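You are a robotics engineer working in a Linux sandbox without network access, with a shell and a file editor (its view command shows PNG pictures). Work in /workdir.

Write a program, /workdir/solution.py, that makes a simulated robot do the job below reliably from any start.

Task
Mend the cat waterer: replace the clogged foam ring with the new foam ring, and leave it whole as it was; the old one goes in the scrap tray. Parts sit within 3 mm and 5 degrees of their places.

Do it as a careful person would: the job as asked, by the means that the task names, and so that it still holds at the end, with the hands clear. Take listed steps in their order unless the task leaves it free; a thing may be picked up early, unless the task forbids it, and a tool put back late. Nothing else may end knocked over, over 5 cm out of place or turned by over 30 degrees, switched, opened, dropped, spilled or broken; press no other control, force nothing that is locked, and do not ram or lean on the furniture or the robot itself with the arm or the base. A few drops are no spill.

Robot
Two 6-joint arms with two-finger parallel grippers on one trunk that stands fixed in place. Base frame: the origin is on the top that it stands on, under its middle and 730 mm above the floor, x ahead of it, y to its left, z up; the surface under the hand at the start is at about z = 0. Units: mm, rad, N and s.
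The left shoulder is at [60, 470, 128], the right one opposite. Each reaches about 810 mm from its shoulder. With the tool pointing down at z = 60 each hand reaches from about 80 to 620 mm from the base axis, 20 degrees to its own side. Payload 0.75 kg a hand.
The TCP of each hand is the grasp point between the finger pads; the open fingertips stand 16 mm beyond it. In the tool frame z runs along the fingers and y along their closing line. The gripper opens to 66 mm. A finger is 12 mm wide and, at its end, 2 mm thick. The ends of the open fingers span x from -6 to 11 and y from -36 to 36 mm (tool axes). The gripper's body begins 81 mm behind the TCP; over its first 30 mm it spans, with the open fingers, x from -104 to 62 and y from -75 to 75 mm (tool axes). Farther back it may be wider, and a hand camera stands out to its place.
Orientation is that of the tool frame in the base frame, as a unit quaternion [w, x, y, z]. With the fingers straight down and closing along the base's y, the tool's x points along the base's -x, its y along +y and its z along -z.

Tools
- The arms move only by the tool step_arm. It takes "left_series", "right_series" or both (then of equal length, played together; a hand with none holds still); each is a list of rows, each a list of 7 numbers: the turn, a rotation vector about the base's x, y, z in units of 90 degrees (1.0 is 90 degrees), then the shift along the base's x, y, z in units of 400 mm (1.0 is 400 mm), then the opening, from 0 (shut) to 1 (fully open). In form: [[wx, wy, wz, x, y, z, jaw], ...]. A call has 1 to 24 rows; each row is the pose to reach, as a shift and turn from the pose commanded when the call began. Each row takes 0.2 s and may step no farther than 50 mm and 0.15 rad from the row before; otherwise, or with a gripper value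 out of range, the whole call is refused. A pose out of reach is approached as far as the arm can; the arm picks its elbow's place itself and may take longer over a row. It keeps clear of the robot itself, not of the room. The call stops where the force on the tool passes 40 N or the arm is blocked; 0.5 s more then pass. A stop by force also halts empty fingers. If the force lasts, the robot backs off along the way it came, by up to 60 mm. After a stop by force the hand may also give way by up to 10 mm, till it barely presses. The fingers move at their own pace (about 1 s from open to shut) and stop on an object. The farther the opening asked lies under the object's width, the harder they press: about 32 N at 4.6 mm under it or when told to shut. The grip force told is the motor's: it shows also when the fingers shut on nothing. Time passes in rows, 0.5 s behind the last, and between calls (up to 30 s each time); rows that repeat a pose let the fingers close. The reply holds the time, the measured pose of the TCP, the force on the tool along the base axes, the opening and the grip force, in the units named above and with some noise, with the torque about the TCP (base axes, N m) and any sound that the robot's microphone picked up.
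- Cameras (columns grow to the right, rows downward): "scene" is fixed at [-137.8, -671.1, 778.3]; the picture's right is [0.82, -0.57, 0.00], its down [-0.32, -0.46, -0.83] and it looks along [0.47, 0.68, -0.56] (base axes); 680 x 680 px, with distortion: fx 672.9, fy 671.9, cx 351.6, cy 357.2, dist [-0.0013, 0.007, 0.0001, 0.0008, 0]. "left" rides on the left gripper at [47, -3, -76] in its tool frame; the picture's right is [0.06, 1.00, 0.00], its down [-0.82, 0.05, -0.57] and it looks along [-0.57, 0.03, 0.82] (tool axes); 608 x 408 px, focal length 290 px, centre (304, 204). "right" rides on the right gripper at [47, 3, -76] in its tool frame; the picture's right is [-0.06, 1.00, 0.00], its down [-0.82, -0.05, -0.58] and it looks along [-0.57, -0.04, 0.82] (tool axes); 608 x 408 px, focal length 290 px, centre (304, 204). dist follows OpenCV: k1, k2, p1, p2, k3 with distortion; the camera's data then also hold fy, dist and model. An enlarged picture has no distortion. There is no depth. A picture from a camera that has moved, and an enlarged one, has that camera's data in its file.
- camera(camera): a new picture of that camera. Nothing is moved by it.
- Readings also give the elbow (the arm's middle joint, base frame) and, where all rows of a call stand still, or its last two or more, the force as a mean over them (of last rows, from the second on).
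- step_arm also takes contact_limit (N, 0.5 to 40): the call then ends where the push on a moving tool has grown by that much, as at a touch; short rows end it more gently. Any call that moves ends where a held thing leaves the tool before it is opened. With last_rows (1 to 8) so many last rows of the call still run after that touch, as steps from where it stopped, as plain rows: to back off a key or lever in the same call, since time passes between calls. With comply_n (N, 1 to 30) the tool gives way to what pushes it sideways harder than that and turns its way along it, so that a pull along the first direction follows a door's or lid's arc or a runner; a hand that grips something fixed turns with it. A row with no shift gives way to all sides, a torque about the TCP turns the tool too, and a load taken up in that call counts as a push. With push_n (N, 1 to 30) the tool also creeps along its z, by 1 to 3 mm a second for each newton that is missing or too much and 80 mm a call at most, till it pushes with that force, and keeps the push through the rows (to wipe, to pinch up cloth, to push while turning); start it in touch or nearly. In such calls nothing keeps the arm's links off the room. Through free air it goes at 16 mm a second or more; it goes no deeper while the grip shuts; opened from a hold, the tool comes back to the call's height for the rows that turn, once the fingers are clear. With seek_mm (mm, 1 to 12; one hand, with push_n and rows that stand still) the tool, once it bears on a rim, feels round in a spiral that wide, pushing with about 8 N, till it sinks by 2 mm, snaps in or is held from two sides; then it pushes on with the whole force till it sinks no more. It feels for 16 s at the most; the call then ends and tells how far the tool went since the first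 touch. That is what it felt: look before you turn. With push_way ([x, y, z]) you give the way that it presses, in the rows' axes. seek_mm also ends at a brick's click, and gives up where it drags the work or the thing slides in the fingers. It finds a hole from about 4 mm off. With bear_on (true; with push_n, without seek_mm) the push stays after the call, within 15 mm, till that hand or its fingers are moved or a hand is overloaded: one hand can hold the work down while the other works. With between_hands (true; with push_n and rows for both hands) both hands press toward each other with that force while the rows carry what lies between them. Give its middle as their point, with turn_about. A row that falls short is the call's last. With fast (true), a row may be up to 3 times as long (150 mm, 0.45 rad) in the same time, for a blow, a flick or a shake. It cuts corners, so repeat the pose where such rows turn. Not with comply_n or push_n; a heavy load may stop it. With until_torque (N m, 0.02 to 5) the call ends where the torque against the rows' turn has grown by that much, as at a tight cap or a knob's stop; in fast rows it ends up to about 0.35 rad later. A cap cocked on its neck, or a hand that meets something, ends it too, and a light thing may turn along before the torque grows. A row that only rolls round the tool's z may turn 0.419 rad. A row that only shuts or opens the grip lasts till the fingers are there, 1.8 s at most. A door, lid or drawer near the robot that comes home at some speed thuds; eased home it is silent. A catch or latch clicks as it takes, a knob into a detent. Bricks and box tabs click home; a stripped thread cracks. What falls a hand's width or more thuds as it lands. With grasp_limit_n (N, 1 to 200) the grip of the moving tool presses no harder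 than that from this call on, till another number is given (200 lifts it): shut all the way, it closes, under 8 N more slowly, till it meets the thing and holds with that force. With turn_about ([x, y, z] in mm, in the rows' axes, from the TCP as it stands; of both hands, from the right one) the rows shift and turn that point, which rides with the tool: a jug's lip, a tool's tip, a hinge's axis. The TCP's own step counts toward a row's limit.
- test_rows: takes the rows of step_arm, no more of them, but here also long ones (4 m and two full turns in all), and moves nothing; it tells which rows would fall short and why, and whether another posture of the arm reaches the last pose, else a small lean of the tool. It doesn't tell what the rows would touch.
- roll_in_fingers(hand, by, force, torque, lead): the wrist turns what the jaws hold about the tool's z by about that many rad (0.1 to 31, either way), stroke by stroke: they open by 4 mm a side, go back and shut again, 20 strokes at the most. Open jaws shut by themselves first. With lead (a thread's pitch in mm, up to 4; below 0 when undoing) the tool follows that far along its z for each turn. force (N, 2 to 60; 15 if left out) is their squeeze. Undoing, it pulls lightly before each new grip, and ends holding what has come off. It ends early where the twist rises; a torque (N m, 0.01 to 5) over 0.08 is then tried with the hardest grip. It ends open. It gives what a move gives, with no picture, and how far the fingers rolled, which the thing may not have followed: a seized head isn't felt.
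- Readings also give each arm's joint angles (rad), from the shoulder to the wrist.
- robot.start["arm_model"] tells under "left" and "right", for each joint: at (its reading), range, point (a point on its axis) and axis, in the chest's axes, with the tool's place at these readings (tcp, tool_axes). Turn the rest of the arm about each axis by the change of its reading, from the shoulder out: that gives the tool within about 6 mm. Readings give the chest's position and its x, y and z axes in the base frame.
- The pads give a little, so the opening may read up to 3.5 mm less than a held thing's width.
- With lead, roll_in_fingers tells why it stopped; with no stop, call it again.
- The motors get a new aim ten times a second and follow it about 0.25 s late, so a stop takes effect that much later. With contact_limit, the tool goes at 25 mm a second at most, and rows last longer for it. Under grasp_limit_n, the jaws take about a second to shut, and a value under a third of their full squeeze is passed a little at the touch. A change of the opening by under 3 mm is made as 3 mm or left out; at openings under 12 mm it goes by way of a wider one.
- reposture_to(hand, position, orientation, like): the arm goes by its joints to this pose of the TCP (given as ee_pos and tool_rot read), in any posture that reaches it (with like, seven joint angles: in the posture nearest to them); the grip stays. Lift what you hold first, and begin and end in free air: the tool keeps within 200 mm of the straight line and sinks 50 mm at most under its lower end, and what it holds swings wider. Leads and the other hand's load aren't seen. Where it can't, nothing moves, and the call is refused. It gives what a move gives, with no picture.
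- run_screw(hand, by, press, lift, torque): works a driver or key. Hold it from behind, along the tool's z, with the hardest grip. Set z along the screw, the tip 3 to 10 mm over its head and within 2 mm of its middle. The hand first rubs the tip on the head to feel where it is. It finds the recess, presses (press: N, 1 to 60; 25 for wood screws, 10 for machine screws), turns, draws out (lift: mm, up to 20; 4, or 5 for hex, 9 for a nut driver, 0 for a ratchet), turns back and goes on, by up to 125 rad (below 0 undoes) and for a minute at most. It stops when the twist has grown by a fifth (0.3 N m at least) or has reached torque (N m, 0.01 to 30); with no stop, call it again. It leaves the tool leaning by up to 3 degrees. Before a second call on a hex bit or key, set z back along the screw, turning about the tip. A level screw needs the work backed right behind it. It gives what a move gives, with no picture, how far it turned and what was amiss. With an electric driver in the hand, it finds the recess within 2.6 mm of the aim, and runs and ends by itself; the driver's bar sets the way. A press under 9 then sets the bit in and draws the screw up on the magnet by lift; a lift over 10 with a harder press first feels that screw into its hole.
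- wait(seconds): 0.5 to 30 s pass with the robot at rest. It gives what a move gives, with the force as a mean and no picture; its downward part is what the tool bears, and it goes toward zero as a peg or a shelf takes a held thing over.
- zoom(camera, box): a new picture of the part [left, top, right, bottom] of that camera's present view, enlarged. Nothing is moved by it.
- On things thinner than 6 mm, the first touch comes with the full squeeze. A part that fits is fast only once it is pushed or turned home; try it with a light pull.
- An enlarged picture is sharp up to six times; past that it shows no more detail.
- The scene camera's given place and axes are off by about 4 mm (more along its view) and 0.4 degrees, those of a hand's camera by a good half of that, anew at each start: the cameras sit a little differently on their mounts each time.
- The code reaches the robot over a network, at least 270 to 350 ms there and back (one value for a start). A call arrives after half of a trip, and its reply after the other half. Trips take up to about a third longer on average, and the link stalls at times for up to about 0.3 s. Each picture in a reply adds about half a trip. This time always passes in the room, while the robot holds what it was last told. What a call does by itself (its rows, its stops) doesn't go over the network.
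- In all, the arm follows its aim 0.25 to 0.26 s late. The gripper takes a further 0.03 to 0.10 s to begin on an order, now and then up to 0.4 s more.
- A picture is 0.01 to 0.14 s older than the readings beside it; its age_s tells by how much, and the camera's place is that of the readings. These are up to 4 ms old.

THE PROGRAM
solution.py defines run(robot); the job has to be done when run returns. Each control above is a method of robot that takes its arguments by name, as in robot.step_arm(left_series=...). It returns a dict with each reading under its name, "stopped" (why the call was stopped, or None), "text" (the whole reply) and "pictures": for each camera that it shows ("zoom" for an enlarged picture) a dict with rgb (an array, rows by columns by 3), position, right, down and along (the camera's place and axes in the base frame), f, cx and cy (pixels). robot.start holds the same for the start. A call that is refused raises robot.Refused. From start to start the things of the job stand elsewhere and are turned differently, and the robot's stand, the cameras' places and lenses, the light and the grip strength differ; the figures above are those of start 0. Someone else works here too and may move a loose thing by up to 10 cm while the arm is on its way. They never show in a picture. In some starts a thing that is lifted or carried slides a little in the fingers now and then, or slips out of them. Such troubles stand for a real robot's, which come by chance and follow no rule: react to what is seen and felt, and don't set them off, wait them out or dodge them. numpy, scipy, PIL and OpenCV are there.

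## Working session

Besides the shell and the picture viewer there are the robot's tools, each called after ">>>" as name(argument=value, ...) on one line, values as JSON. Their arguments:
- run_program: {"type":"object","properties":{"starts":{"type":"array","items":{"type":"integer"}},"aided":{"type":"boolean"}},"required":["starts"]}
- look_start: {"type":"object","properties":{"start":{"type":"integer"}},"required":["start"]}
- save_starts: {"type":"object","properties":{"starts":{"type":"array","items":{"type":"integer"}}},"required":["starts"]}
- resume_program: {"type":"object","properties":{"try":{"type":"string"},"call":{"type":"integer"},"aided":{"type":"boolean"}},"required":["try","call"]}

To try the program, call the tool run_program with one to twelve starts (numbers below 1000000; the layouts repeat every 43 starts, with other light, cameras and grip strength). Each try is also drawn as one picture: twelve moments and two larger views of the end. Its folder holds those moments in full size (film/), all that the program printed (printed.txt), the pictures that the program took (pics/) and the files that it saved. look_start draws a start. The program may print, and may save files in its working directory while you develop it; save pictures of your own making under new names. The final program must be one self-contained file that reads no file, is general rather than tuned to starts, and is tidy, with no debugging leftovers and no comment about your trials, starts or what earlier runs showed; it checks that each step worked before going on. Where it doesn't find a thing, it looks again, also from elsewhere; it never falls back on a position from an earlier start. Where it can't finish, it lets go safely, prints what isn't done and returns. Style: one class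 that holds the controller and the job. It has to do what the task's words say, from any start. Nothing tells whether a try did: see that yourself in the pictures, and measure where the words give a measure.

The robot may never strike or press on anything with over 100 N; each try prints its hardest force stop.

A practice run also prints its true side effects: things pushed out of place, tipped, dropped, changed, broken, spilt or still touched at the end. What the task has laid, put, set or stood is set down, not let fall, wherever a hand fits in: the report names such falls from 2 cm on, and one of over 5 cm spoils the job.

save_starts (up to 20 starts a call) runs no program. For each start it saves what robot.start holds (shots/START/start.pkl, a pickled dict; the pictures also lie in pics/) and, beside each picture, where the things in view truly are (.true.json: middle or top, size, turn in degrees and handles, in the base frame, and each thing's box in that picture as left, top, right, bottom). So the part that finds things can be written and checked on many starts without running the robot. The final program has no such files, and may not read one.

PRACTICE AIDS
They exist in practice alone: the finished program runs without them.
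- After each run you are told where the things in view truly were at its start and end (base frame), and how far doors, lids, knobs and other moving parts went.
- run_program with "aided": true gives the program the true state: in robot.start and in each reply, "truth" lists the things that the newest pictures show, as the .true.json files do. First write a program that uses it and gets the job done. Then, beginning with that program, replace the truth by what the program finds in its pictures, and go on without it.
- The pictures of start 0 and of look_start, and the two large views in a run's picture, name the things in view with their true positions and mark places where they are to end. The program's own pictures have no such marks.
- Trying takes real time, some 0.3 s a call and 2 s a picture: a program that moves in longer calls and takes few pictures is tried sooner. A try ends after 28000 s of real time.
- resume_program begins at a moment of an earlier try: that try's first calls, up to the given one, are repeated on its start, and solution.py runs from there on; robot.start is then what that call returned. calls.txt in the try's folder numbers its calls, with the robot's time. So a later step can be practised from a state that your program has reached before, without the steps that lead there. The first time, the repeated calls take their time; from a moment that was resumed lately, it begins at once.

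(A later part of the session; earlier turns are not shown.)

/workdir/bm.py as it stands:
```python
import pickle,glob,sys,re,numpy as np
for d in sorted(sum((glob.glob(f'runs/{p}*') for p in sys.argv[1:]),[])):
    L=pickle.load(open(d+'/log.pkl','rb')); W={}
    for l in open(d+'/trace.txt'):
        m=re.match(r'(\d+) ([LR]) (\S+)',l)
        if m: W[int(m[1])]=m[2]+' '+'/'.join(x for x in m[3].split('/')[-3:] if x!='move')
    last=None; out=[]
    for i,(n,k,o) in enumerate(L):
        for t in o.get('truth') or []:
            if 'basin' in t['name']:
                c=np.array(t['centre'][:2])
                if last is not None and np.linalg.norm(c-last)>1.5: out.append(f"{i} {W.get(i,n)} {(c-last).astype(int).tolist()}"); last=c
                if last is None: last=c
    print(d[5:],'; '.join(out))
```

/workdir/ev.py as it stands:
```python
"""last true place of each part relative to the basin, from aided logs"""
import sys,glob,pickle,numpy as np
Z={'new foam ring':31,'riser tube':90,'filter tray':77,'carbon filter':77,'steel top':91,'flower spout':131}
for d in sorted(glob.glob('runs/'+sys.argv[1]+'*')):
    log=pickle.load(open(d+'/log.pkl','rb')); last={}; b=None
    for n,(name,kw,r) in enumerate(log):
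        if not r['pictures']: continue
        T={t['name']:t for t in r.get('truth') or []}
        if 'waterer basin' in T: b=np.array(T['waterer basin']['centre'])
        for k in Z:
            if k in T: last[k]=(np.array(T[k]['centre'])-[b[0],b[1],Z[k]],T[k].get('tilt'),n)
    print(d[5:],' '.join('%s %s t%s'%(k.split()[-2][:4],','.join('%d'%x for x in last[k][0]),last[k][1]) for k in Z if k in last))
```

>>> run_program(starts=[35,38,28,31], aided=true)

```text
start 35: the program ran to its end; ended at 655 s after 306 calls; force stops 0; side effects: none; picture: runs/034_start35/film.png
truly, at the start (base frame, mm): new foam ring middle [249.0, -135.0, 25.0], turned -17.0 degrees; filter tray middle [360.0, 150.0, 77.0], turned -90.0 degrees; carbon filter middle [360.0, 150.0, 77.0], turned -90.0 degrees; steel top middle [360.0, 150.0, 91.0], turned -90.0 degrees; riser tube middle [360.0, 150.0, 90.0], turned -90.0 degrees; flower spout middle [360.0, 150.0, 131.0], turned -90.0 degrees; scrap top [310.0, 420.0, 13.0], turned -90.0 degrees; scrap tray middle [310.0, 420.0, 22.0], turned -90.0 degrees; red shorts middle [304.0, -429.0, 34.0], its own corners (two of the hem, then the upper outer ends) [[258.0, -419.0, 1.0], [267.0, -548.0, 1.0], [371.0, -547.0, 5.0], [397.0, -399.0, 2.0]], the middle of its top edge [324.0, -505.0, 1.0], 18% lying open; address label middle [240.0, 660.0, 77.0], turned -90.0 degrees; waterer basin middle [360.0, 150.0, 44.0], turned -90.0 degrees; label feeder middle [266.0, 660.0, 40.0], turned -90.0 degrees; grey project board middle [360.0, 150.0, 5.0], turned -90.0 degrees; toy fish middle [97.0, 615.0, 13.0], turned -5.0 degrees
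truly, at the end (base frame, mm): filter tray middle [362.0, 150.0, 77.0], turned -90.0 degrees; carbon filter middle [362.0, 150.0, 77.0], turned -89.0 degrees; steel top middle [362.0, 150.0, 91.0], turned -90.0 degrees; flower spout middle [361.0, 150.0, 131.0], turned -90.0 degrees; clogged foam ring middle [310.0, 418.0, 29.0], turned -93.0 degrees; scrap top [310.0, 420.0, 13.0], turned -90.0 degrees; scrap tray middle [310.0, 420.0, 22.0], turned -90.0 degrees; red shorts middle [304.0, -429.0, 34.0], its own corners (two of the hem, then the upper outer ends) [[258.0, -419.0, 1.0], [267.0, -548.0, 1.0], [371.0, -547.0, 5.0], [397.0, -399.0, 2.0]], the middle of its top edge [324.0, -505.0, 1.0], 18% lying open; address label middle [240.0, 660.0, 77.0], turned -90.0 degrees; waterer basin middle [361.0, 150.0, 44.0], turned -91.0 degrees; label feeder middle [266.0, 660.0, 40.0], turned -90.0 degrees; grey project board middle [360.0, 150.0, 5.0], turned -90.0 degrees; toy fish middle [97.0, 615.0, 13.0], turned -5.0 degrees
The waterer is mended.
calls 306 time 654.9

start 38: the program ran to its end; ended at 786 s after 359 calls; force stops 0; side effects: none; picture: runs/034_start38/film.png
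truly, at the start (base frame, mm): new foam ring middle [224.0, -37.0, 25.0], turned 133.0 degrees; filter tray middle [360.0, 150.0, 77.0], turned -90.0 degrees; carbon filter middle [360.0, 150.0, 77.0], turned -90.0 degrees; steel top middle [360.0, 150.0, 91.0], turned -90.0 degrees; riser tube middle [360.0, 150.0, 90.0], turned -90.0 degrees; flower spout middle [360.0, 150.0, 131.0], turned -90.0 degrees; scrap top [310.0, 420.0, 13.0], turned -90.0 degrees; red shorts middle [304.0, -429.0, 34.0], its own corners (two of the hem, then the upper outer ends) [[258.0, -419.0, 1.0], [267.0, -548.0, 1.0], [371.0, -547.0, 5.0], [397.0, -399.0, 2.0]], the middle of its top edge [324.0, -505.0, 1.0], 18% lying open; scrap tray middle [310.0, 420.0, 22.0], turned -90.0 degrees; waterer basin middle [360.0, 150.0, 44.0], turned -90.0 degrees; grey project board middle [360.0, 150.0, 5.0], turned -90.0 degrees; address label middle [240.0, 660.0, 77.0], turned -90.0 degrees
truly, at the end (base frame, mm): filter tray middle [361.0, 151.0, 77.0], turned -89.0 degrees; carbon filter middle [361.0, 151.0, 77.0], turned -90.0 degrees; steel top middle [362.0, 151.0, 91.0], turned -90.0 degrees; riser tube middle [360.0, 151.0, 90.0], turned -92.0 degrees; flower spout middle [360.0, 151.0, 131.0], turned -89.0 degrees; clogged foam ring middle [310.0, 421.0, 29.0], turned -91.0 degrees; scrap top [310.0, 420.0, 13.0], turned -90.0 degrees; red shorts middle [304.0, -429.0, 34.0], its own corners (two of the hem, then the upper outer ends) [[258.0, -419.0, 1.0], [267.0, -548.0, 1.0], [371.0, -547.0, 5.0], [397.0, -399.0, 2.0]], the middle of its top edge [324.0, -505.0, 1.0], 18% lying open; scrap tray middle [310.0, 420.0, 22.0], turned -90.0 degrees; waterer basin middle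 [360.0, 151.0, 44.0], turned -91.0 degrees; grey project board middle [360.0, 150.0, 5.0], turned -90.0 degrees
truly, parts that move: small brown carton right top flap turns from 90 (shut) to 0 (open) degrees: -0 at the start, -0 to -0 on the way, -0 at the end; small brown carton back top flap turns from 90 (shut) to 0 (open) degrees: 0 at the start, 0 to 0 on the way, 0 at the end; small brown carton right wall turns from 90 (shut) to 0 (open) degrees: 2 at the start, 2 to 2 on the way, 2 at the end
The filter tray slipped from the fingers.
The waterer is mended.
calls 359 time 785.6

start 28: the program ran to its end; ended at 658 s after 298 calls; force stops 0; side effects: none; picture: runs/034_start28/film.png
truly, at the start (base frame, mm): new foam ring middle [231.0, -35.0, 25.0], turned 90.0 degrees; filter tray middle [360.0, 150.0, 77.0], turned -90.0 degrees; carbon filter middle [360.0, 150.0, 77.0], turned -90.0 degrees; steel top middle [360.0, 150.0, 91.0], turned -90.0 degrees; riser tube middle [360.0, 150.0, 90.0], turned -90.0 degrees; flower spout middle [360.0, 150.0, 131.0], turned -90.0 degrees; scrap top [310.0, 420.0, 13.0], turned -90.0 degrees; red shorts middle [304.0, -429.0, 34.0], its own corners (two of the hem, then the upper outer ends) [[258.0, -419.0, 1.0], [267.0, -548.0, 1.0], [371.0, -547.0, 5.0], [397.0, -399.0, 2.0]], the middle of its top edge [324.0, -505.0, 1.0], 18% lying open; scrap tray middle [310.0, 420.0, 22.0], turned -90.0 degrees; address label middle [240.0, 660.0, 77.0], turned -90.0 degrees; label feeder middle [266.0, 660.0, 40.0], turned -90.0 degrees; waterer basin middle [360.0, 150.0, 44.0], turned -90.0 degrees; grey project board middle [360.0, 150.0, 5.0], turned -90.0 degrees; toy fish middle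 [97.0, 615.0, 13.0], turned -5.0 degrees
truly, at the end (base frame, mm): filter tray middle [361.0, 150.0, 77.0], turned -90.0 degrees; carbon filter middle [362.0, 150.0, 77.0], turned -90.0 degrees; steel top middle [362.0, 149.0, 91.0], turned -90.0 degrees; flower spout middle [361.0, 149.0, 131.0], turned -90.0 degrees; clogged foam ring middle [309.0, 420.0, 29.0], turned -92.0 degrees; scrap top [310.0, 420.0, 13.0], turned -90.0 degrees; red shorts middle [304.0, -429.0, 34.0], its own corners (two of the hem, then the upper outer ends) [[258.0, -419.0, 1.0], [267.0, -548.0, 1.0], [371.0, -547.0, 5.0], [397.0, -399.0, 2.0]], the middle of its top edge [324.0, -505.0, 1.0], 18% lying open; scrap tray middle [310.0, 420.0, 22.0], turned -90.0 degrees; address label middle [240.0, 660.0, 77.0], turned -90.0 degrees; label feeder middle [266.0, 660.0, 40.0], turned -90.0 degrees; waterer basin middle [361.0, 149.0, 44.0], turned -90.0 degrees; grey project board middle [360.0, 150.0, 5.0], turned -90.0 degrees
truly, parts that move: small brown carton back wall turns from 90 (shut) to 0 (open) degrees: 178 at the start, 178 to 178 on the way, 178 at the end
The carbon filter is no longer where it was.
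The waterer is mended.
calls 298 time 658.3

start 31: the program ran to its end; ended at 778 s after 356 calls; force stops 1, the hardest at 44 N; side effects: none; picture: runs/034_start31/film.png
truly, at the start (base frame, mm): new foam ring middle [222.0, -93.0, 25.0], turned -105.0 degrees; filter tray middle [360.0, 150.0, 77.0], turned -90.0 degrees; carbon filter middle [360.0, 150.0, 77.0], turned -90.0 degrees; steel top middle [360.0, 150.0, 91.0], turned -90.0 degrees; riser tube middle [360.0, 150.0, 90.0], turned -90.0 degrees; flower spout middle [360.0, 150.0, 131.0], turned -90.0 degrees; scrap top [310.0, 420.0, 13.0], turned -90.0 degrees; red shorts middle [304.0, -429.0, 34.0], its own corners (two of the hem, then the upper outer ends) [[258.0, -419.0, 1.0], [267.0, -548.0, 1.0], [371.0, -547.0, 5.0], [397.0, -399.0, 2.0]], the middle of its top edge [324.0, -505.0, 1.0], 18% lying open; scrap tray middle [310.0, 420.0, 22.0], turned -90.0 degrees; address label middle [240.0, 660.0, 77.0], turned -90.0 degrees; label feeder middle [266.0, 660.0, 40.0], turned -90.0 degrees; waterer basin middle [360.0, 150.0, 44.0], turned -90.0 degrees; grey project board middle [360.0, 150.0, 5.0], turned -90.0 degrees
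truly, at the end (base frame, mm): filter tray middle [360.0, 151.0, 77.0], turned -90.0 degrees; carbon filter middle [360.0, 150.0, 77.0], turned -90.0 degrees; steel top middle [360.0, 149.0, 91.0], turned -90.0 degrees; flower spout middle [360.0, 150.0, 131.0], turned -90.0 degrees; clogged foam ring middle [311.0, 415.0, 29.0], turned -107.0 degrees; scrap top [310.0, 419.0, 13.0], turned -90.0 degrees; red shorts middle [304.0, -429.0, 34.0], its own corners (two of the hem, then the upper outer ends) [[258.0, -419.0, 1.0], [267.0, -548.0, 1.0], [371.0, -547.0, 5.0], [397.0, -399.0, 2.0]], the middle of its top edge [324.0, -505.0, 1.0], 18% lying open; scrap tray middle [310.0, 419.0, 22.0], turned -90.0 degrees; address label middle [240.0, 660.0, 77.0], turned -90.0 degrees; label feeder middle [266.0, 660.0, 40.0], turned -90.0 degrees; waterer basin middle [360.0, 150.0, 44.0], turned -90.0 degrees; grey project board middle [360.0, 150.0, 5.0], turned -90.0 degrees
The riser tube did not come loose.
The clogged foam ring slipped from the fingers.
The filter tray slipped from the fingers.
The waterer is mended.
calls 356 time 777.8
```

```bash
cd /workdir && python3 bm.py 034; python3 ev.py 034; for r in 35 38 28 31; do echo == $r; grep 'hold_down/\(bear\|load\)\|pull_loose\|push_home\|!!\|passed' runs/034_start$r/trace.txt | sed 's/take_off\/take\/grasp\///; s/put_on\///; s/ gap / /; s/  */ /g; s/stops so far.*//' | cut -c1-120 | head -$([ $r = 31 ] && echo 50 || echo 22); done
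```

```text
034_start28 
034_start31 
034_start35 110 R grasp/let_up/load [2, -1]
034_start38 
034_start28 foam 0,1,0 t0 rise 0,0,0 t0 filt 0,1,0 t0 carb 1,1,0 t0 stee 1,0,0 t0 flow 0,0,0 t0
034_start31 foam 0,0,0 t0 rise 0,0,0 t0 filt 0,1,0 t0 carb 0,0,0 t0 stee 0,-1,0 t0 flow 0,0,0 t0
034_start35 foam 0,0,0 t0 rise 0,0,0 t0 filt 1,0,0 t0 carb 1,0,0 t0 stee 1,0,0 t0 flow 0,0,0 t0
034_start38 foam 0,1,0 t0 rise 0,0,0 t0 filt 1,0,0 t0 carb 1,0,0 t0 stee 2,0,0 t0 flow 0,0,0 t0
== 35
24 R hold_down/load [351.9 101.4 98.1] F [1.22, 1.29, 31.51] 0.0 25.8 
31 L pull_loose/load [354.5 149.5 141.2] F [0.47, -0.18, -4.59] 51.5 32.8 
32 L pull_loose/load [354.5 148.3 147.7] F [-3.08, 2.14, -6.02] 51.5 33.0 heard: pop
33 L pull_loose/load [354. 147.9 149.9] F [-2.85, 2.98, -9.93] 51.5 32.9 
34 L pull_loose/load [356.2 146.6 158.3] F [-3.0, 4.01, -17.13] 51.5 33.4 heard: pop
99 R hold_down/load [353.1 72.3 90.7] F [0.93, 2.11, 31.68] 0.0 23.1 
106 L pull_loose/load [357.8 146.9 119.9] F [-0.15, 0.34, -2.15] 14.6 33.4 
107 L pull_loose/load [358.6 146.4 129.6] F [0.98, -0.49, -1.75] 14.6 33.4 
196 L put_in/push_home/load [355. 147.4 116.6] F [0.04, -2.22, 10.98] 14.6 32.5 
197 L put_in/push_home/load [356.3 146.9 115.4] F [1.96, -4.04, 15.24] 14.3 32.6 heard: snap
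198 L put_in/push_home/bear [356.4 146.9 115.5] F [2.22, -1.58, 6.46] 14.3 33.1 
199 L put_in/push_home/bear [356.5 146.8 115.5] F [-1.3, 1.39, -0.32] 14.3 32.4 
294 L put_in/push_home/load [355.5 148.9 142.7] F [0.24, -0.57, 10.59] 50.8 31.5 
295 L put_in/push_home/load [355.6 148.9 142.5] F [-0.39, 0.12, 16.75] 50.8 31.2 
296 L put_in/push_home/load [355.5 149. 142.4] F [0.95, -1.11, 21.73] 50.8 31.3 
297 L put_in/push_home/load [355.4 148.7 141.6] F [0.9, -1.38, 25.46] 50.8 31.8 heard: snap
298 L put_in/push_home/bear [355.3 148.7 141.7] F [-1.53, 1.21, 12.21] 50.8 30.9 
299 L put_in/push_home/bear [355.2 148.9 142. ] F [-0.58, 0.38, -5.13] 50.8 31.4 
300 L put_in/push_home/bear [355.2 148.9 141.9] F [2.07, -2.12, -0.6] 50.8 31.3 
!! The waterer is mended.
!! calls 306 time 654.9
== 38
26 R hold_down/load [361.4 109.2 98.3] F [2.25, 2.42, 31.03] 0.0 25.7 
34 L pull_loose/load [361.5 158.2 146. ] F [-1.95, 2.03, -3.35] 51.3 33.2 heard: pop
35 L pull_loose/load [361. 157.9 149.4] F [-3.01, 4.23, -4.87] 51.3 33.2 
36 L pull_loose/load [364.7 154.2 164.7] F [1.2, -1.05, -0.95] 51.3 33.0 
101 R hold_down/load [360.9 80.7 91.1] F [-2.49, -5.73, 33.06] 0.0 26.8 
102 R hold_down/bear [360.9 80.8 91.1] F [1.33, 2.59, 33.74] 0.0 25.5 
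103 R hold_down/bear [360.9 80.9 91.2] F [-1.09, 0.34, 26.93] 0.0 25.5 
104 R hold_down/bear [360.9 80.8 91.1] F [1.13, -1.82, 30.44] 0.0 25.3 
111 L pull_loose/load [363.3 156.8 115. ] F [-1.16, 1.21, -7.98] 14.5 32.8 
112 L pull_loose/load [363.5 156.8 115.1] F [-0.48, 0.94, -10.19] 14.5 33.2 
113 L pull_loose/load [363.7 156.6 115.5] F [-1.02, 1.0, -16.74] 14.5 33.2 
114 L pull_loose/load [364.2 156.2 116.2] F [-0.27, 0.99, -17.74] 14.5 32.6 
115 L pull_loose/load [369. 150.7 153.6] F [0.21, -0.23, -1.94] 14.5 33.4 heard: pop, pop
153 R seat_pump/take/grasp/hold_down/load [361.4 80.5 91. ] F [-3.18, -6.54, 32.82] 0.0 23.4 
154 R seat_pump/take/grasp/hold_down/bear [361.5 80.6 91. ] F [2.38, 3.2, 31.78] 0.0 23.2 
155 R seat_pump/take/grasp/hold_down/bear [361.4 80.6 91.1] F [-0.51, -0.6, 26.43] 0.0 23.8 
156 R seat_pump/take/grasp/hold_down/bear [361.5 80.6 91. ] F [1.8, 0.8, 31.52] 0.0 24.1 
162 L seat_pump/take/grasp/pull_loose/load [365.6 152.5 44.1] F [0.01, -0.41, -2.49] 36.8 32.8 
163 L seat_pump/take/grasp/pull_loose/load [368.6 150.2 52.9] F [0.73, -0.68, -2.07] 36.8 33.3 
164 L seat_pump/take/grasp/pull_loose/load [369.8 147.6 60.7] F [0.64, -0.34, -2.36] 36.8 33.1 
194 L seat_pump/put_in/push_home/load [361.9 157.1 42.7] F [2.23, -3.09, 8.95] 36.8 33.3 
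195 L seat_pump/put_in/push_home/load [361.8 157. 42.5] F [4.07, -4.46, 15.0] 36.8 32.7 
== 28
24 R hold_down/load [349.2 99.6 98.1] F [-0.05, 1.02, 27.91] 0.0 25.6 
31 L pull_loose/load [352.9 150.4 140.3] F [-2.82, 2.7, -6.03] 50.8 32.3 heard: pop
32 L pull_loose/load [352.3 149.5 143.2] F [-3.85, 2.83, -6.1] 50.8 32.6 
33 L pull_loose/load [352.3 149.4 145.6] F [-3.95, 3.05, -12.4] 50.8 33.2 
34 L pull_loose/load [352.7 149.7 145.8] F [-4.72, 3.99, -14.67] 50.8 32.7 
35 L pull_loose/load [357.2 145.2 178.4] F [0.66, -1.22, -1.39] 50.8 32.6 heard: pop
!! The carbon filter is no longer where it was.
109 R hold_down/load [351.9 71.2 90.9] F [-0.24, 0.0, 32.82] 0.0 25.4 
115 L pull_loose/load [357.3 146.4 120.6] F [0.96, 0.24, -2.01] 14.4 32.8 
116 L pull_loose/load [358.6 145.3 129.3] F [0.04, -0.34, -1.57] 14.4 32.8 
117 L pull_loose/load [359.4 143.2 137.4] F [0.11, 0.51, -2.01] 14.4 32.7 
195 L put_in/push_home/load [355. 145.7 117.8] F [-0.15, 0.75, 11.02] 14.4 32.9 
196 L put_in/push_home/load [354.3 146.1 116.8] F [1.12, -1.97, 19.21] 14.4 33.1 heard: snap
197 L put_in/push_home/bear [354.3 146.3 117. ] F [-0.49, 0.25, 4.17] 14.4 33.0 
288 L put_in/push_home/load [353.1 148.6 141.7] F [-0.95, 0.41, 9.68] 51.2 32.9 
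289 L put_in/push_home/load [353.1 148.6 141.5] F [0.78, -0.28, 16.09] 51.2 32.8 
290 L put_in/push_home/load [353.1 148.3 140.4] F [1.64, -1.74, 21.17] 51.2 33.4 heard: snap
291 L put_in/push_home/bear [353.3 148.2 140.7] F [-0.29, -0.29, 5.61] 51.2 32.9 
292 L put_in/push_home/bear [353.2 148.2 140.8] F [-0.32, 1.67, -0.69] 51.2 32.9 
!! The waterer is mended.
!! calls 298 time 658.3
== 31
24 R hold_down/load [359.7 101.5 96.5] F [1.07, 1.36, 30.49] 0.0 23.6 
30 L pull_loose/load [361.6 150.9 138.3] F [-0.63, 0.67, -7.89] 51.0 33.5 
31 L pull_loose/load [362. 150.4 153.7] F [0.61, -0.34, -4.35] 51.0 33.0 heard: pop
96 R hold_down/load [360.6 73.6 89.3] F [-1.28, -0.38, 30.54] 0.0 24.1 
102 L pull_loose/load [364.2 149.2 115.6] F [1.46, -0.78, -6.17] 14.6 32.8 
103 L pull_loose/load [364.3 149.1 115.7] F [2.36, -1.83, -12.29] 14.6 33.3 
104 L pull_loose/load [364.4 149.1 115.9] F [1.33, -0.46, -15.22] 14.6 33.1 
105 L pull_loose/load [366.5 148.1 125.2] F [-0.03, -0.84, -20.07] 14.6 33.3 row 6 (right hand): the force on the tool p
106 L pull_loose/release/set_jaw [365.9 147.9 122.8] F [-0.12, 0.13, 0.95] 35.4 0.1 
107 L pull_loose/release/rise/move [364.9 147.9 168.2] F [0.44, -0.02, -1.86] 35.4 0.1 
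!! The riser tube did not come loose.
118 R hold_down/load [359.4 74.1 89.3] F [-1.98, -2.89, 32.82] 0.0 24.0 
119 R hold_down/bear [359.4 74.2 89.3] F [-0.13, -1.14, 31.68] 0.0 24.3 
126 L pull_loose/load [366.8 149. 122.1] F [0.36, 0.2, -2.84] 14.6 33.0 
127 L pull_loose/load [368.5 147. 130.7] F [0.35, 0.16, -2.76] 14.6 32.9 
128 L pull_loose/load [368.5 146.7 139.2] F [0.44, -0.17, -2.74] 14.6 32.5 
!! The clogged foam ring slipped from the fingers.
239 L put_in/push_home/load [362.9 149.5 116.5] F [1.28, -1.75, 10.55] 14.6 33.0 
240 L put_in/push_home/load [363.2 150.1 115.2] F [1.27, -0.69, 15.37] 14.6 33.3 heard: snap 
241 L put_in/push_home/bear [363.1 150. 115.3] F [0.34, 0.51, 1.23] 14.6 33.1 
!! The filter tray slipped from the fingers.
347 L put_in/push_home/load [362.2 151.1 141.6] F [-0.25, -0.15, 11.57] 51.3 32.8 
348 L put_in/push_home/load [362.3 151.1 141.4] F [0.31, -0.49, 16.8] 51.3 32.9 
349 L put_in/push_home/load [362.3 151.3 140.7] F [-0.55, 0.36, 29.92] 51.6 33.3 heard: snap 
350 L put_in/push_home/bear [362.1 151. 140.8] F [-0.6, 1.71, 0.51] 51.3 32.9 
!! The waterer is mended.
!! calls 356 time 777.8
```

```bash
cd /workdir && cp -r src src_034 && wc -l src/*.py && cat src/d_arm.py
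```

```text
   70 src/a_base.py
  131 src/b_parts.py
  253 src/c_vision.py
  109 src/d_arm.py
  728 src/e_job.py
  100 src/z_dev.py
 1391 total
# ---------------------------------------------------------------- the arms' model

JOINTS = [0, 1, 3, 4, 5, 6]
PLAY = np.array([2.0, 8.0, 5.0, 2.2, 3.5, 3.5]) * 1e-3      # half the dead band that friction gives each joint, rad
PLAY_GROWTH = np.array([0, 25, 0, 0, 0, 0]) * 1e-6          # and what it gains for each mm of the hand's lever
STILL = np.array([0.6, 1.2, 1.2, 1.5, 1.2, 2.5]) * 1e-3     # smaller joint moves are left out
STIFFNESS = np.array([180, 180, 300, 75, 75, 30]) * 1e3     # N mm / rad
HAND, STRETCH = 200.0, 592.0                                # from wrist to TCP, and at most from shoulder to wrist


def told_pose(reply, name):
    w, x, y, z = reply[name + "_tool_rot"]
    return frame(reply[name + "_ee_pos"], Rotation.from_quat([x, y, z, w]).as_rotvec())


def make_arm(name, start):
    """An arm's geometry and state. Its joints read q, truly stand at q + skew, and are commanded to aim.
    Its camera is told to be at one pose on the tool, and truly lies off that by mount."""
    model, chest = start["arm_model"][name], np.array(start["chest position"])
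    axes = np.array(model["axis"])[JOINTS]
    return SimpleNamespace(
        name=name, zero=np.array(model["at"])[JOINTS], axes=axes / norm(axes, axis=1, keepdims=True),
        points=np.array(model["point"])[JOINTS] + chest, tool=frame_of_axes(model["tcp"] + chest, model["tool_axes"]),
        camera=inv(told_pose(start, name)) @ make_view(start["pictures"][name]).pose, mount=np.zeros(3),
        skew=np.zeros(6), jaw=1.0, holds=None)


def outward(arm, pos):
    """The direction from the arm's shoulder to a place."""
    return np.arctan2(pos[1] - arm.points[0, 1], pos[0] - arm.points[0, 0])


def distance(arm, pose):
    return norm(pose[:2, 3] - arm.points[0, :2])


def within_reach(arm, pose):
    """A tool pose, shifted level toward or away from the shoulder till the arm reaches it with a bent elbow."""
    wrist = placed(pose, np.array([0, 0, -HAND])) - arm.points[1]
    out = norm(wrist[:2])
    return moved(pose, wrist * [1, 1, 0] * (np.clip(out, 190, np.sqrt(STRETCH ** 2 - wrist[2] ** 2)) / out - 1))


def forward(arm, q):
    """The tool's pose and the Jacobian at the joint angles q."""
    chain, axes, points = np.eye(4), [], []
    for axis, point, angle in zip(arm.axes, arm.points, q - arm.zero):
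        axes.append(chain[:3, :3] @ axis)
        points.append(placed(chain, point))
        chain = frame(points[-1], axes[-1] * angle) @ frame(-points[-1]) @ chain
    pose = chain @ arm.tool
    return pose, np.c_[np.cross(axes, pose[:3, 3] - points), axes].T


def solve(arm, pose, q):
    """Joint angles near q that put the tool at this pose, or as near as they get."""
    weight = np.array([1, 1, 1, 200, 200, 200.0])
    for _ in range(30):
        now, jacobian = forward(arm, q)
        miss, jacobian = weight * between(now, pose), weight[:, None] * jacobian
        if np.abs(miss).max() < 0.01:
            break
        step = np.linalg.solve(jacobian.T @ jacobian + 25 * np.eye(6), jacobian.T @ miss)
        q = q + step / max(1, np.abs(step).max() / 0.3)
    return q


def play(arm, q):
    return PLAY + PLAY_GROWTH * np.abs(forward(arm, q)[1][2])


def plan(arm, poses):
    """Joint aims that lead the tool through these poses in spite of the friction, and each joint's last way."""
    q, held, lag, way, aims = arm.q, arm.q, arm.aim - arm.q, np.zeros(6), []
    for pose in poses:
        q = solve(arm, pose, q + arm.skew) - arm.skew
        if q[2] < min(0.35, arm.q[2] - 0.02):       # a straight elbow can't be steered
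            raise InterruptedError(f"The {arm.name} arm does not reach that far")
        moves, band = np.abs(q - held) > STILL, play(arm, q)
        way = np.where(moves, np.sign(q - held), way)
        held = np.where(moves | (way * (q - held) > 0), q, held)
        lag = np.where(way != 0, way * band, np.clip(lag, -band / 2, band / 2))
        aims.append(held + lag)
    return aims, way


def anchor(arm, before, way):
    """Corrects the aim on record after a move: a joint that was sent on trails its aim by the play, or by less if
    it has not moved. The rows count from the aim, so what is amiss in it then stays out of later moves."""
    travel, expected = np.abs(arm.q - before), arm.q + way * play(arm, arm.q)
    slid = (travel > 0.0015) | (travel.max() > 0.12)
    arm.aim = np.where((way != 0) & (slid | (way * (arm.aim - expected) > 0)), expected, arm.aim)


def fit_skew(arm, sights, place, doubt):
    """The joints' offsets and the waterer's pose that agree best with these sights of it, each one a pair of
    joint angles and its pose in the tool frame. It stands upright, within doubt (mm) of this place."""
    def misses(x):
        out = [x[:6] / 0.04, x[6:] / doubt]
        for q, seen in sights:
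            pose = forward(arm, q + x[:6])[0] @ seen
            noise = (norm(seen[:3, 3]) / 200) ** 2
            miss = np.r_[(placed(pose, [0, 0, 70.0]) - [0, 0, 70] - place - x[6:]) / 0.8, pose[:2, 2] / 0.002] / noise
            out.append(miss / (1 + miss @ miss / 50) ** 0.25)
        return np.concatenate(out)
    x = least_squares(misses, np.r_[arm.skew, 0, 0, 0], x_scale=[0.01] * 6 + [3] * 3).x
    return x[:6], place + x[6:]
```

```bash
cd /workdir && sed -n 1,420p src/e_job.py
```

```text
# ---------------------------------------------------------------- the controller and the job

BOARD = 9.0                                             # height of the project board's top
REACH = 525.0                                           # how far from its shoulder a hand works with the fingers down
UPRIGHT = 14 * DEG                                      # a part that leans more has fallen over
MOST_LEAN = 55 * DEG                                    # a hand that leans more comes too near the bench
GOOD = 0.40                                             # a fit counts if the picture bears out this share of it
SURE = 0.60                                             # the same, for a part that may lie anyhow
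LEVEL = [9, 9, 3, 0.7 * DEG, 0.7 * DEG, 8 * DEG]        # how far off the pose of a standing thing may be
ROUGHLY = [9, 9, 12, 2.8 * DEG, 2.8 * DEG, 8 * DEG]     # the same, seen from an arm that isn't calibrated
TIPPED = [9, 9, 12, 5 * DEG, 5 * DEG, 8 * DEG]          # that of a thing that rests on an edge
FALLEN = [9, 9, 9, 12 * DEG, 12 * DEG, 12 * DEG]        # that of a thing that has fallen over
IN_HAND = [6, 2, 5, 1.5 * DEG, 4 * DEG, 8 * DEG]        # and that of a thing between the fingers
FLOOR_X, FLOOR_Y = np.arange(0, 560, 5.0), np.arange(-200, 700, 5.0)


class WatererRepair:
    """Controls both arms and mends the waterer. A try at one step that has to be begun anew raises
    InterruptedError; what ends the job raises RuntimeError."""

    def __init__(self, robot):
        self.robot, self.sounds = robot, ""
        self.left, self.right = self.arms = [make_arm(name, robot.start) for name in ("left", "right")]
        self.read(robot.start)
        for arm in self.arms:
            arm.aim, arm.rest = arm.q, arm.pose
        self.parts = list(make_parts())
        self.basin, self.pump, self.old_ring, self.new_ring = self.parts[:4]
        self.riser, self.tray, self.carbon, self.lid, self.flower = self.parts[4:]
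        self.stack = [part for part in self.parts if part is not self.new_ring]
        self.push_fits = [self.pump, self.riser, self.flower]
        self.scrap = self.clutter = self.bearing = None
        self.retrying = False

    # ------------------------------------------------------------ moving

    def read(self, reply):
        self.sounds += "".join(told for told in reply.get("text", "").splitlines() if told.startswith("heard"))
        for arm in self.arms if "left_ee_pos" in reply else ():
            arm.q = solve(arm, told_pose(reply, arm.name), np.array(reply[arm.name + "_joint angles"])[JOINTS])
            arm.pose = forward(arm, arm.q + arm.skew)[0]
            arm.gap, arm.squeeze = reply[arm.name + "_finger_gap"], reply[arm.name + "_grip_force"]
            arm.force = np.array(reply[arm.name + "_force"])

    def send(self, arm, aims, **options):
        """Plays joint aims as rows of step_arm, and lets the arm come to rest. Tells why it was stopped, if it was."""
        queue = [arm.aim]
        for aim in aims + aims[-1:] * 2:
            step = between(forward(arm, queue[-1])[0], forward(arm, aim)[0])
            queue += list(np.linspace(queue[-1], aim, int(max(norm(step[:3]) / 45, norm(step[3:]) / 0.13)) + 2)[1:])
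        for first in range(0, len(queue) - 1, 24):
            chunk = queue[first:first + 25]
            poses = [forward(arm, aim)[0] for aim in chunk]
            steps = [between(poses[0], pose) for pose in poses[1:]]
            rows = [np.r_[step[3:] / (np.pi / 2), step[:3] / 400, arm.jaw].tolist() for step in steps]
            reply = self.robot.step_arm(**{arm.name + "_series": rows}, **options)
            self.read(reply)
            stopped, short = reply["stopped"], "out of reach" in reply["text"]
            arm.aim = arm.q if stopped or short else chunk[-1]
            if short:
                raise InterruptedError(f"The {arm.name} hand fell short of its aim")
            if stopped:
                break
        if arm.holds and (arm.gap < arm.gripped - 7 or "left the tool" in (stopped or "")):
            self.note_slip(arm)
        return stopped

    def note_slip(self, arm):
        """Takes it that what the hand held stands below it, in the waterer or on the bench."""
        part, arm.holds = arm.holds, None
        part.pose = stood(part, arm.pose @ arm.held, BOARD)
        if norm(between(part.pose, self.basin.pose)[:2]) < 20:
            part.pose = self.basin.pose
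            self.stack += [part] * (part not in self.stack)
        raise InterruptedError(f"The {part.name} slipped from the fingers")

    def move(self, arm, *goals, step=30, **options):
        """Leads the tool straight through these poses, step mm a row. Tells why it was stopped, if it was."""
        poses = [arm.pose]
        for goal in goals:
            start, way = poses[-1], between(poses[-1], goal)
            count = int(np.ceil(max(norm(way[:3]) / step, norm(way[3:]) / 0.09) - 1e-6))
            poses += [moved(start, way[:3] * i / count, way[3:] * i / count) for i in range(1, count + 1)]
        before, (aims, way) = arm.q, plan(arm, poses[1:] or poses)
        stopped = self.send(arm, aims, **options)
        if not stopped:
            anchor(arm, before, way)
        return stopped

    def travel(self, arm, goal, level=BOARD + 180, step=30):
        """Takes the tool to a pose: up to a safe level, across and down. A wide turn goes by the wrist's middle."""
        way, route = between(arm.pose, goal), []
        if norm(way[:2]) > 20 or norm(way[3:]) > 30 * DEG:
            route = [within_reach(arm, at_height(pose, max(level, pose[2, 3]))) for pose in (arm.pose, goal)]
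        if norm(way[3:]) > 100 * DEG:
            middle = (route[0] + route[1])[:3, 3] / 2
            route.insert(1, hand_pose(middle, outward(arm, middle)))
        if self.move(arm, *route, goal, step=step):
            raise InterruptedError(f"The {arm.name} hand met something on its way")

    def rise(self, arm, level, pose=None):
        """Raises the tool to a level, over this pose or else over the one that it has."""
        pose = arm.pose if pose is None else pose
        self.move(arm, within_reach(arm, at_height(pose, max(level, pose[2, 3]))), step=10)

    def settle(self, arm, goal, within=1.0, **options):
        for _ in range(4):
            miss = between(arm.pose, goal)
            if norm(miss[:2]) < within and abs(miss[2]) < 3 * within and norm(miss[3:]) < within * DEG:
                return
            self.move(arm, goal, step=8, **options)

    def lower(self, arm, goal, beyond, limit=6, slack=2.0):
        """Lowers the tool to a pose, or a little beyond, till it touches. Gives the height left above the pose."""
        for _ in range(4):
            before = arm.pose[2, 3]
            stopped = self.move(arm, moved(goal, (0, 0, -beyond)), step=3.5, contact_limit=limit)
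            if arm.pose[2, 3] < goal[2, 3] + slack or stopped and arm.pose[2, 3] > before - 1:
                break
        return arm.pose[2, 3] - goal[2, 3]

    def load(self, arm, rest, force):
        """Bends the soft arm from the joint angles rest so that the tool pulls up, or presses down, with this force."""
        bend, band = forward(arm, rest)[1][2] * force / STIFFNESS, play(arm, rest)
        return self.send(arm, list(np.linspace(arm.aim, rest + bend + np.clip(3 * bend, -band, band), 5)[1:]))

    def bear(self, arm, force):
        """Shifts the aim till a tool that is held fast reads this downward push, and none to the side."""
        for _ in range(3):
            excess = arm.force - [0, 0, force]
            if norm(excess) > 4:
                self.send(arm, [arm.aim + 0.8 * (excess @ forward(arm, arm.q)[1][:3]) / STIFFNESS])

    def set_jaw(self, arm, gap):
        arm.jaw = min(1.0, gap / 66)
        self.send(arm, [arm.aim])

    # ------------------------------------------------------------ seeing

    def picture(self, camera):
        reply = self.robot.camera(camera=camera)
        self.read(reply)
        return make_view(reply["pictures"][camera])

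    def look(self, arm, masked=True):
        """A view from a hand's camera, in true base axes and with the fingers masked."""
        view = self.picture(arm.name)
        arm.q = solve(arm, view.pose @ inv(arm.camera), arm.q)      # the arm settles a little after its last reading
        arm.pose = forward(arm, arm.q + arm.skew)[0]
        view.pose = arm.pose @ frame(arm.mount) @ arm.camera
        for side in (-1, 1) if masked else ():
            hull = cv2.convexHull(project(view, placed(arm.pose, finger(side, arm.gap, 75))).round().astype(np.int32))
            cv2.fillConvexPoly(view.free, hull, 0)
            cv2.polylines(view.free, [hull], True, 0, 8)
        return view

    def align_camera(self, arm):
        """Works out from the fingertips in its picture where the camera sits on its mount."""
        view = self.look(arm, masked=False)
        seen, quality = locate(view, fingertips(arm.gap), arm.pose, 8, [4, 4, 9, 1e-4, 1e-4, 1e-4])
        if quality > GOOD:
            arm.mount = arm.mount + between(seen, arm.pose)[:3] @ arm.pose[:3, :3]
        return quality > GOOD

    def beside(self, *parts):
        """The other parts that may hide some of these."""
        return [(other.solids, other.pose) for other in self.parts if other not in parts and other.pose is not None
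                and norm(other.pose[:2, 3] - parts[0].pose[:2, 3]) < 60]

    def note_waterer(self, pose):
        for part in self.stack:
            part.pose = pose

    def sight_waterer(self, view, reach):
        """Finds the waterer in a view, within reach of where it was, and notes its pose. Tells whether it was there."""
        core = [member for member in self.stack if member in (self.basin, self.pump, self.riser)]
        shape = joined(self.stack if len(core) > 1 else core)       # without the pump, a ring may stand anywhere
        whole, quality = locate(view, shape, frame(self.basin.pose[:3, 3]), reach, LEVEL)
        if self.riser not in self.stack:                            # a pump that was torn loose may be off its place
            core = [self.basin]
        spread = [2, 2, 0.3, 0.1 * DEG, 0.1 * DEG, 0.1 * DEG] if self.lid in self.stack else LEVEL
        others = [(member.solids, whole) for member in self.stack if member not in core]
        pose, alone = refine(view, joined(core), whole, spread, others, (4, 3, 2, 1.5))
        found = quality > GOOD or alone > GOOD and len(core) == 1
        if found:
            self.note_waterer(whole)
            self.basin.pose = pose
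        return found

    def sight(self, view, part, reach):
        """Finds a part in a view, within reach of where it was, and notes its pose. Tells whether it was there."""
        guess, least = part.pose, GOOD
        if part in self.stack and self.sight_waterer(view, reach):
            if part is self.basin:
                return True
            guess, reach = frame(part.pose[:3, 3]), 40 if self.stack == [self.basin, part] else 3
        elif part in self.stack:        # what lies under it may be askew
            reach, least = 15, SURE
        pose, quality = locate_loose(view, part, guess, reach, LEVEL if tilt(guess) < UPRIGHT else FALLEN,
                                     self.beside(part))
        if quality > least:
            part.pose = pose
        return quality > least

    def sight_fallen(self, view, part):
        """Finds a part that has fallen on the bench, or on or into the waterer. Tells whether it was there."""
        if part is self.basin or part in self.stack[:-1]:
            return False
        place, centre = placed(part.pose, np.array([0, 0, part.grip])), self.basin.pose[:3, 3]
        places = [(np.r_[place[:2], BOARD - 3], 135)]
        if norm((place - centre)[:2]) < 160:
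            floors = (70,) if self.tray in self.stack and part is not self.tray else (6, 35, 65)
            places += [(centre + [0, 0, floor], 80) for floor in floors]
        pose, quality = locate_fallen(view, part, places, [other for other in self.parts if other is not part])
        if quality > SURE:
            part.pose, self.stack = pose, [other for other in self.stack if other is not part]
        return quality > SURE

    def clearance(self, pose, gap, but=None):
        """How near the hand at this pose comes to the scrap tray and to all parts but one."""
        things = [(part.solids, part.pose) for part in self.parts if part is not but and part.pose is not None]
        points, least = placed(pose, hand_points(gap)), np.inf
        for solids, place in things + [([(0, 75, 0, 5)], self.scrap)] * (self.scrap is not None):
            x, y, z = placed(inv(place), points).T
            for r0, r1, z0, z1 in solids:
                least = min(least, np.max([r0 - np.hypot(x, y), np.hypot(x, y) - r1, z - z1, z0 - 20 - z], 0).min())
        return least

    def roomiest(self, poses, part):
        """Of these poses of the hand at a part, the first that has room enough, or else the one with the most."""
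        return max(poses, key=lambda pose: min(12, round(self.clearance(pose, part.opening, part))))

    def above(self, part, rise, back=0.0, aside=0.0, arm=None):
        """A pose of the tool over the grip on a part, from which its camera sees the part."""
        pos = placed(part.pose, np.array([0, 0, part.grip])) + [-back, aside, rise]
        if part in self.stack:
            pos[2] = max(pos[2], part.pose[2, 3] + self.stack[-1].top + 25)
        while part not in self.stack and self.clearance(hand_pose(pos), 66, part) < 10:
            pos[2] += 10
        return within_reach(arm or self.left, hand_pose(pos))

    def find(self, arm, part):
        """Looks for a part where it was, then from other places and at any slant, then all over the bench."""
        for lost in False, True:
            if lost and part in self.stack:
                self.note_waterer(self.discover(joined(self.stack), 0, 0.3))
            elif lost:
                part.pose = self.discover(part, part.foot, GOOD)
            for rise, back, aside in (90, 40, 0), (170, 70, 0), (170, 110, 110), (170, 110, -110), (190, 170, 0):
                self.travel(arm, self.above(part, rise, back, aside, arm))
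                view = self.look(arm)
                if self.sight(view, part, 15) or self.sight(view, part, 135):
                    return
                if rise > 90 and self.sight_fallen(view, part):
                    return
        raise RuntimeError(f"the {part.name} was not found")

    def discover_scrap_tray(self, views=()):
        for view in itertools.chain(views, self.overviews()):
            pose = locate_scrap_tray(view)
            if pose is not None:
                return pose
        raise RuntimeError("the scrap tray was not found")

    def find_scrap_tray(self):
        """Looks down on the scrap tray where it was, then from other places, then all over the bench."""
        for back, aside in (60, 0), (170, 0), (130, 120), (130, -120):
            self.travel(self.left, within_reach(self.left, hand_pose(self.scrap[:3, 3] + [-back, aside, 250])))
            pose = locate_scrap_tray(self.look(self.left))
            if pose is not None:
                break
        self.scrap = self.discover_scrap_tray() if pose is None else pose

    def calibrate(self, arm, stations, doubt):
        """Looks at the waterer from these poses relative to it, and works out the offsets of the arm's joints.
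        Gives the views, in the corrected axes."""
        views, sights, place, aligned = [], [], np.r_[self.basin.pose[:2, 3], BOARD], False
        for station in stations:
            self.travel(arm, moved(station, self.basin.pose[:3, 3]))
            aligned = aligned or self.align_camera(arm)
            view = self.look(arm)
            views.append((view, arm.q))
            guess = frame(self.basin.pose[:3, 3])
            pose, quality = locate(view, joined(self.stack), guess, 45 if sights else 135, ROUGHLY)
            if quality > GOOD and aligned:
                if not sights and norm(pose[:2, 3] - place[:2]) > 45:       # it has been moved
                    place, doubt = np.r_[pose[:2, 3], BOARD], 30
                sights.append((arm.q, inv(arm.pose) @ pose))
                arm.skew, found = fit_skew(arm, sights, place, [doubt, doubt, 0.5])
                arm.pose = forward(arm, arm.q + arm.skew)[0]
                if arm is self.left:
                    self.note_waterer(frame(found))
        if len(sights) < 2:
            raise InterruptedError(f"The {arm.name} hand's camera did not see the waterer well")
        for view, q in views:
            view.pose = forward(arm, q + arm.skew)[0] @ frame(arm.mount) @ arm.camera
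        return [view for view, _ in views]

    def overviews(self):
        """Views of the whole bench: from the scene camera, with the arms out of its way, then from the left hand."""
        for arm in self.arms:
            if norm(between(arm.pose, arm.rest)[:3]) > 40:
                self.travel(arm, arm.rest)
        yield self.picture("scene")
        for x, y in (250, 250), (220, 100), (250, 450), (110, 200), (380, 330):
            self.travel(self.left, hand_pose((x, y, 330)))
            yield self.look(self.left)

    def discover(self, shape, foot, least):
        """Searches the whole bench for a standing thing."""
        for view in self.overviews():
            spread = LEVEL if view.f > 400 else ROUGHLY
            pose, quality = locate(view, shape, frame((280, 130, BOARD - foot)), 400, spread)
            if quality > least:
                return pose
        raise RuntimeError(f"the {shape.name} was not found")

    def survey(self):
        """Finds the things, calibrates both arms on the waterer and maps where the bench is bare."""
        self.note_waterer(frame(self.discover(joined(self.stack), 0, 0.25)[:3, 3]))
        self.new_ring.pose = self.discover(self.new_ring, self.new_ring.foot, GOOD)
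        views = self.calibrate(self.left, [hand_pose((-80, 20, 250)), hand_pose((-40, 210, 320)),
                                           hand_pose((-290, 50, 340)), hand_pose((-30, 0, 180))], 8)
        self.scrap = self.discover_scrap_tray(views[1:])
        self.clutter = map_clutter(views, self.basin.pose)
        self.make_way_for(self.right)
        self.calibrate(self.right, [hand_pose((-70, -190, 230), 70 * DEG, 10 * DEG),
                                    hand_pose((-60, -130, 170), 65 * DEG, 30 * DEG)], 1)
        self.make_way_for(self.left)

    def make_way_for(self, arm):
        """Takes the other hand to where it waits."""
        if arm is self.left:
            other, goal = self.right, hand_pose((-50, -330, 230), 85 * DEG, 30 * DEG)
        else:
            other, goal = self.left, hand_pose((-80, 150, 300))
        other.jaw, goal = 1.0, moved(goal, self.basin.pose[:3, 3])
        if norm(between(other.pose, goal)[:3]) > 40:
            self.travel(other, goal)

    # ------------------------------------------------------------ handling

    def free_spot(self, part, arms):
        """A bare place for a part that these arms reach, leaving room for the bigger parts still to come off."""
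        spots = grid(FLOOR_X, FLOOR_Y)
        taken = [(other.pose[:2, 3], other.room) for other in self.parts
                 if other is self.basin or other not in self.stack + [part] and other.pose is not None]
        taken += [(self.scrap[:2, 3], 70), (np.zeros(2), 70)] + [(arm.points[0, :2], 110) for arm in self.arms]
        ranges = np.array([norm(spots - arm.points[0, :2], axis=1) for arm in arms])
        usable = (ranges.max(0) < REACH) & (ranges.min(0) > 200)
        later = [other for other in self.stack[1:] if other.room > part.room and self.old_ring in self.stack]
        for each in sorted(later, key=lambda other: -other.room) + [part]:
            room = np.min([norm(spots - place, axis=1) - size for place, size in taken], axis=0) - each.room
            disc = cv2.getStructuringElement(cv2.MORPH_ELLIPSE, (2 * int(each.room / 5) + 3,) * 2).astype(np.float32)
            rough = cv2.filter2D(self.clutter, -1, disc).ravel()
            cost = rough + 5 * np.maximum(0, 18 - room) + 0.2 * norm(spots - taken[0][0], axis=1)
            spot = spots[np.where(usable & (room > 0), cost, 1e6 - room + 1e6 * ~usable).argmin()]
            taken.append((spot, each.room))
        return frame((*spot, BOARD - part.foot))

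    def grip_on(self, arm, part):
        """The tool's pose on a part: along its axis if it stands, leaning out if it stands far off, and across it
        if it has fallen over."""
        beyond = distance(arm, part.pose) - REACH
        if tilt(part.pose) < UPRIGHT and beyond > 15:
            point, lean = placed(part.pose, np.array([0, 0, part.grip])), np.arcsin(min(0.6, beyond / HAND))
            grips = [hand_pose(point, outward(arm, point) + yaw * DEG, lean) for yaw in (0, 20, -20, 40, -40)]
        elif tilt(part.pose) < UPRIGHT:
            yaws = part.twist + np.radians([0] if part in self.stack else [0, -45, 45, -90, 90, -135])
            yaws = [yaw for yaw in yaws if abs(yaw + heading(part.pose)) < 115 * DEG]
            grips = [part.pose @ hand_pose((0, 0, part.grip), yaw) for yaw in yaws]
        else:
            heights = [min(part.grip, part.top - 8)] + [90, 72, 56] * (part is self.riser)
            points = placed(part.pose, np.outer(heights, [0, 0, 1]))
            points[:, 2] = np.maximum(points[:, 2], lowest(part, part.pose) + 20)
            ahead = outward(arm, points[0])
            off = (np.arctan2(part.pose[1, 2], part.pose[0, 2]) - ahead + np.pi) % (2 * np.pi) - np.pi
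            yaw = ahead + np.clip(off, -160 * DEG, 160 * DEG)
            leans = np.clip(MOST_LEAN - tilt(part.pose), -35 * DEG, 0), 0
            grips = [hand_pose(point, yaw, lean) for lean in leans for point in points]
        return self.roomiest([grip @ frame((-PAD, 0, 0)) for grip in grips], part)

    def hold_down(self):
        """Bears down on the waterer with the right hand's shut fingers: on the steel top, else on the basin's rim."""
        arm, centre = self.right, self.basin.pose[:3, 3]
        radius, height, back = (37, 73.5, 0) if self.lid in self.stack else (80, 69.5, 14)
        yaw = outward(arm, centre) + 25 * DEG       # a straight wrist would lock
        goal = frame(centre, (0, 0, yaw)) @ hand_pose((-radius, 0, height), 0, 66 * DEG)
        goal = goal @ frame((-PAD - 4.6 - 0.19 * back, 0, back - 16))
        arm.jaw = 0.0
        self.move(arm, moved(goal, (-60 * np.cos(yaw), -60 * np.sin(yaw), 70)), moved(goal, (0, 0, 30)))
        self.settle(arm, moved(goal, (0, 0, 14)), 2)
        if abs(self.lower(arm, goal, 10, slack=5)) > 7:
            raise InterruptedError("The right hand did not come to rest on the waterer")
        self.bearing = arm.q
        self.load(arm, self.bearing, -20)
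        self.bear(arm, 30)

    def let_up(self):
        if self.bearing is not None:
            rest, self.bearing = self.bearing, None
            self.load(self.right, rest, 0)
            self.move(self.right, moved(self.right.pose, (0, 0, 20)), step=5)
            self.make_way_for(self.left)

    def pull_loose(self, part):
        """Pulls harder and harder till the hand rises, and checks that the part has come along."""
        arm, rest, start = self.left, self.left.q, self.left.pose[2, 3]
        for force in range(6, 43, 6):
            if self.load(arm, rest, force) or arm.pose[2, 3] > start + 14:
                break
        if arm.pose[2, 3] < start + 14 or not self.gauge(arm):
            self.bear(arm, 0)
            self.release(arm)
            raise InterruptedError(f"The {part.name} did not come loose")

    def unseen(self, arm):
        """How far the pump may hang below the part in the hand: the riser tube can draw it out, and hides it."""
        return self.riser.foot - self.pump.foot if arm.holds is self.riser else 0
```

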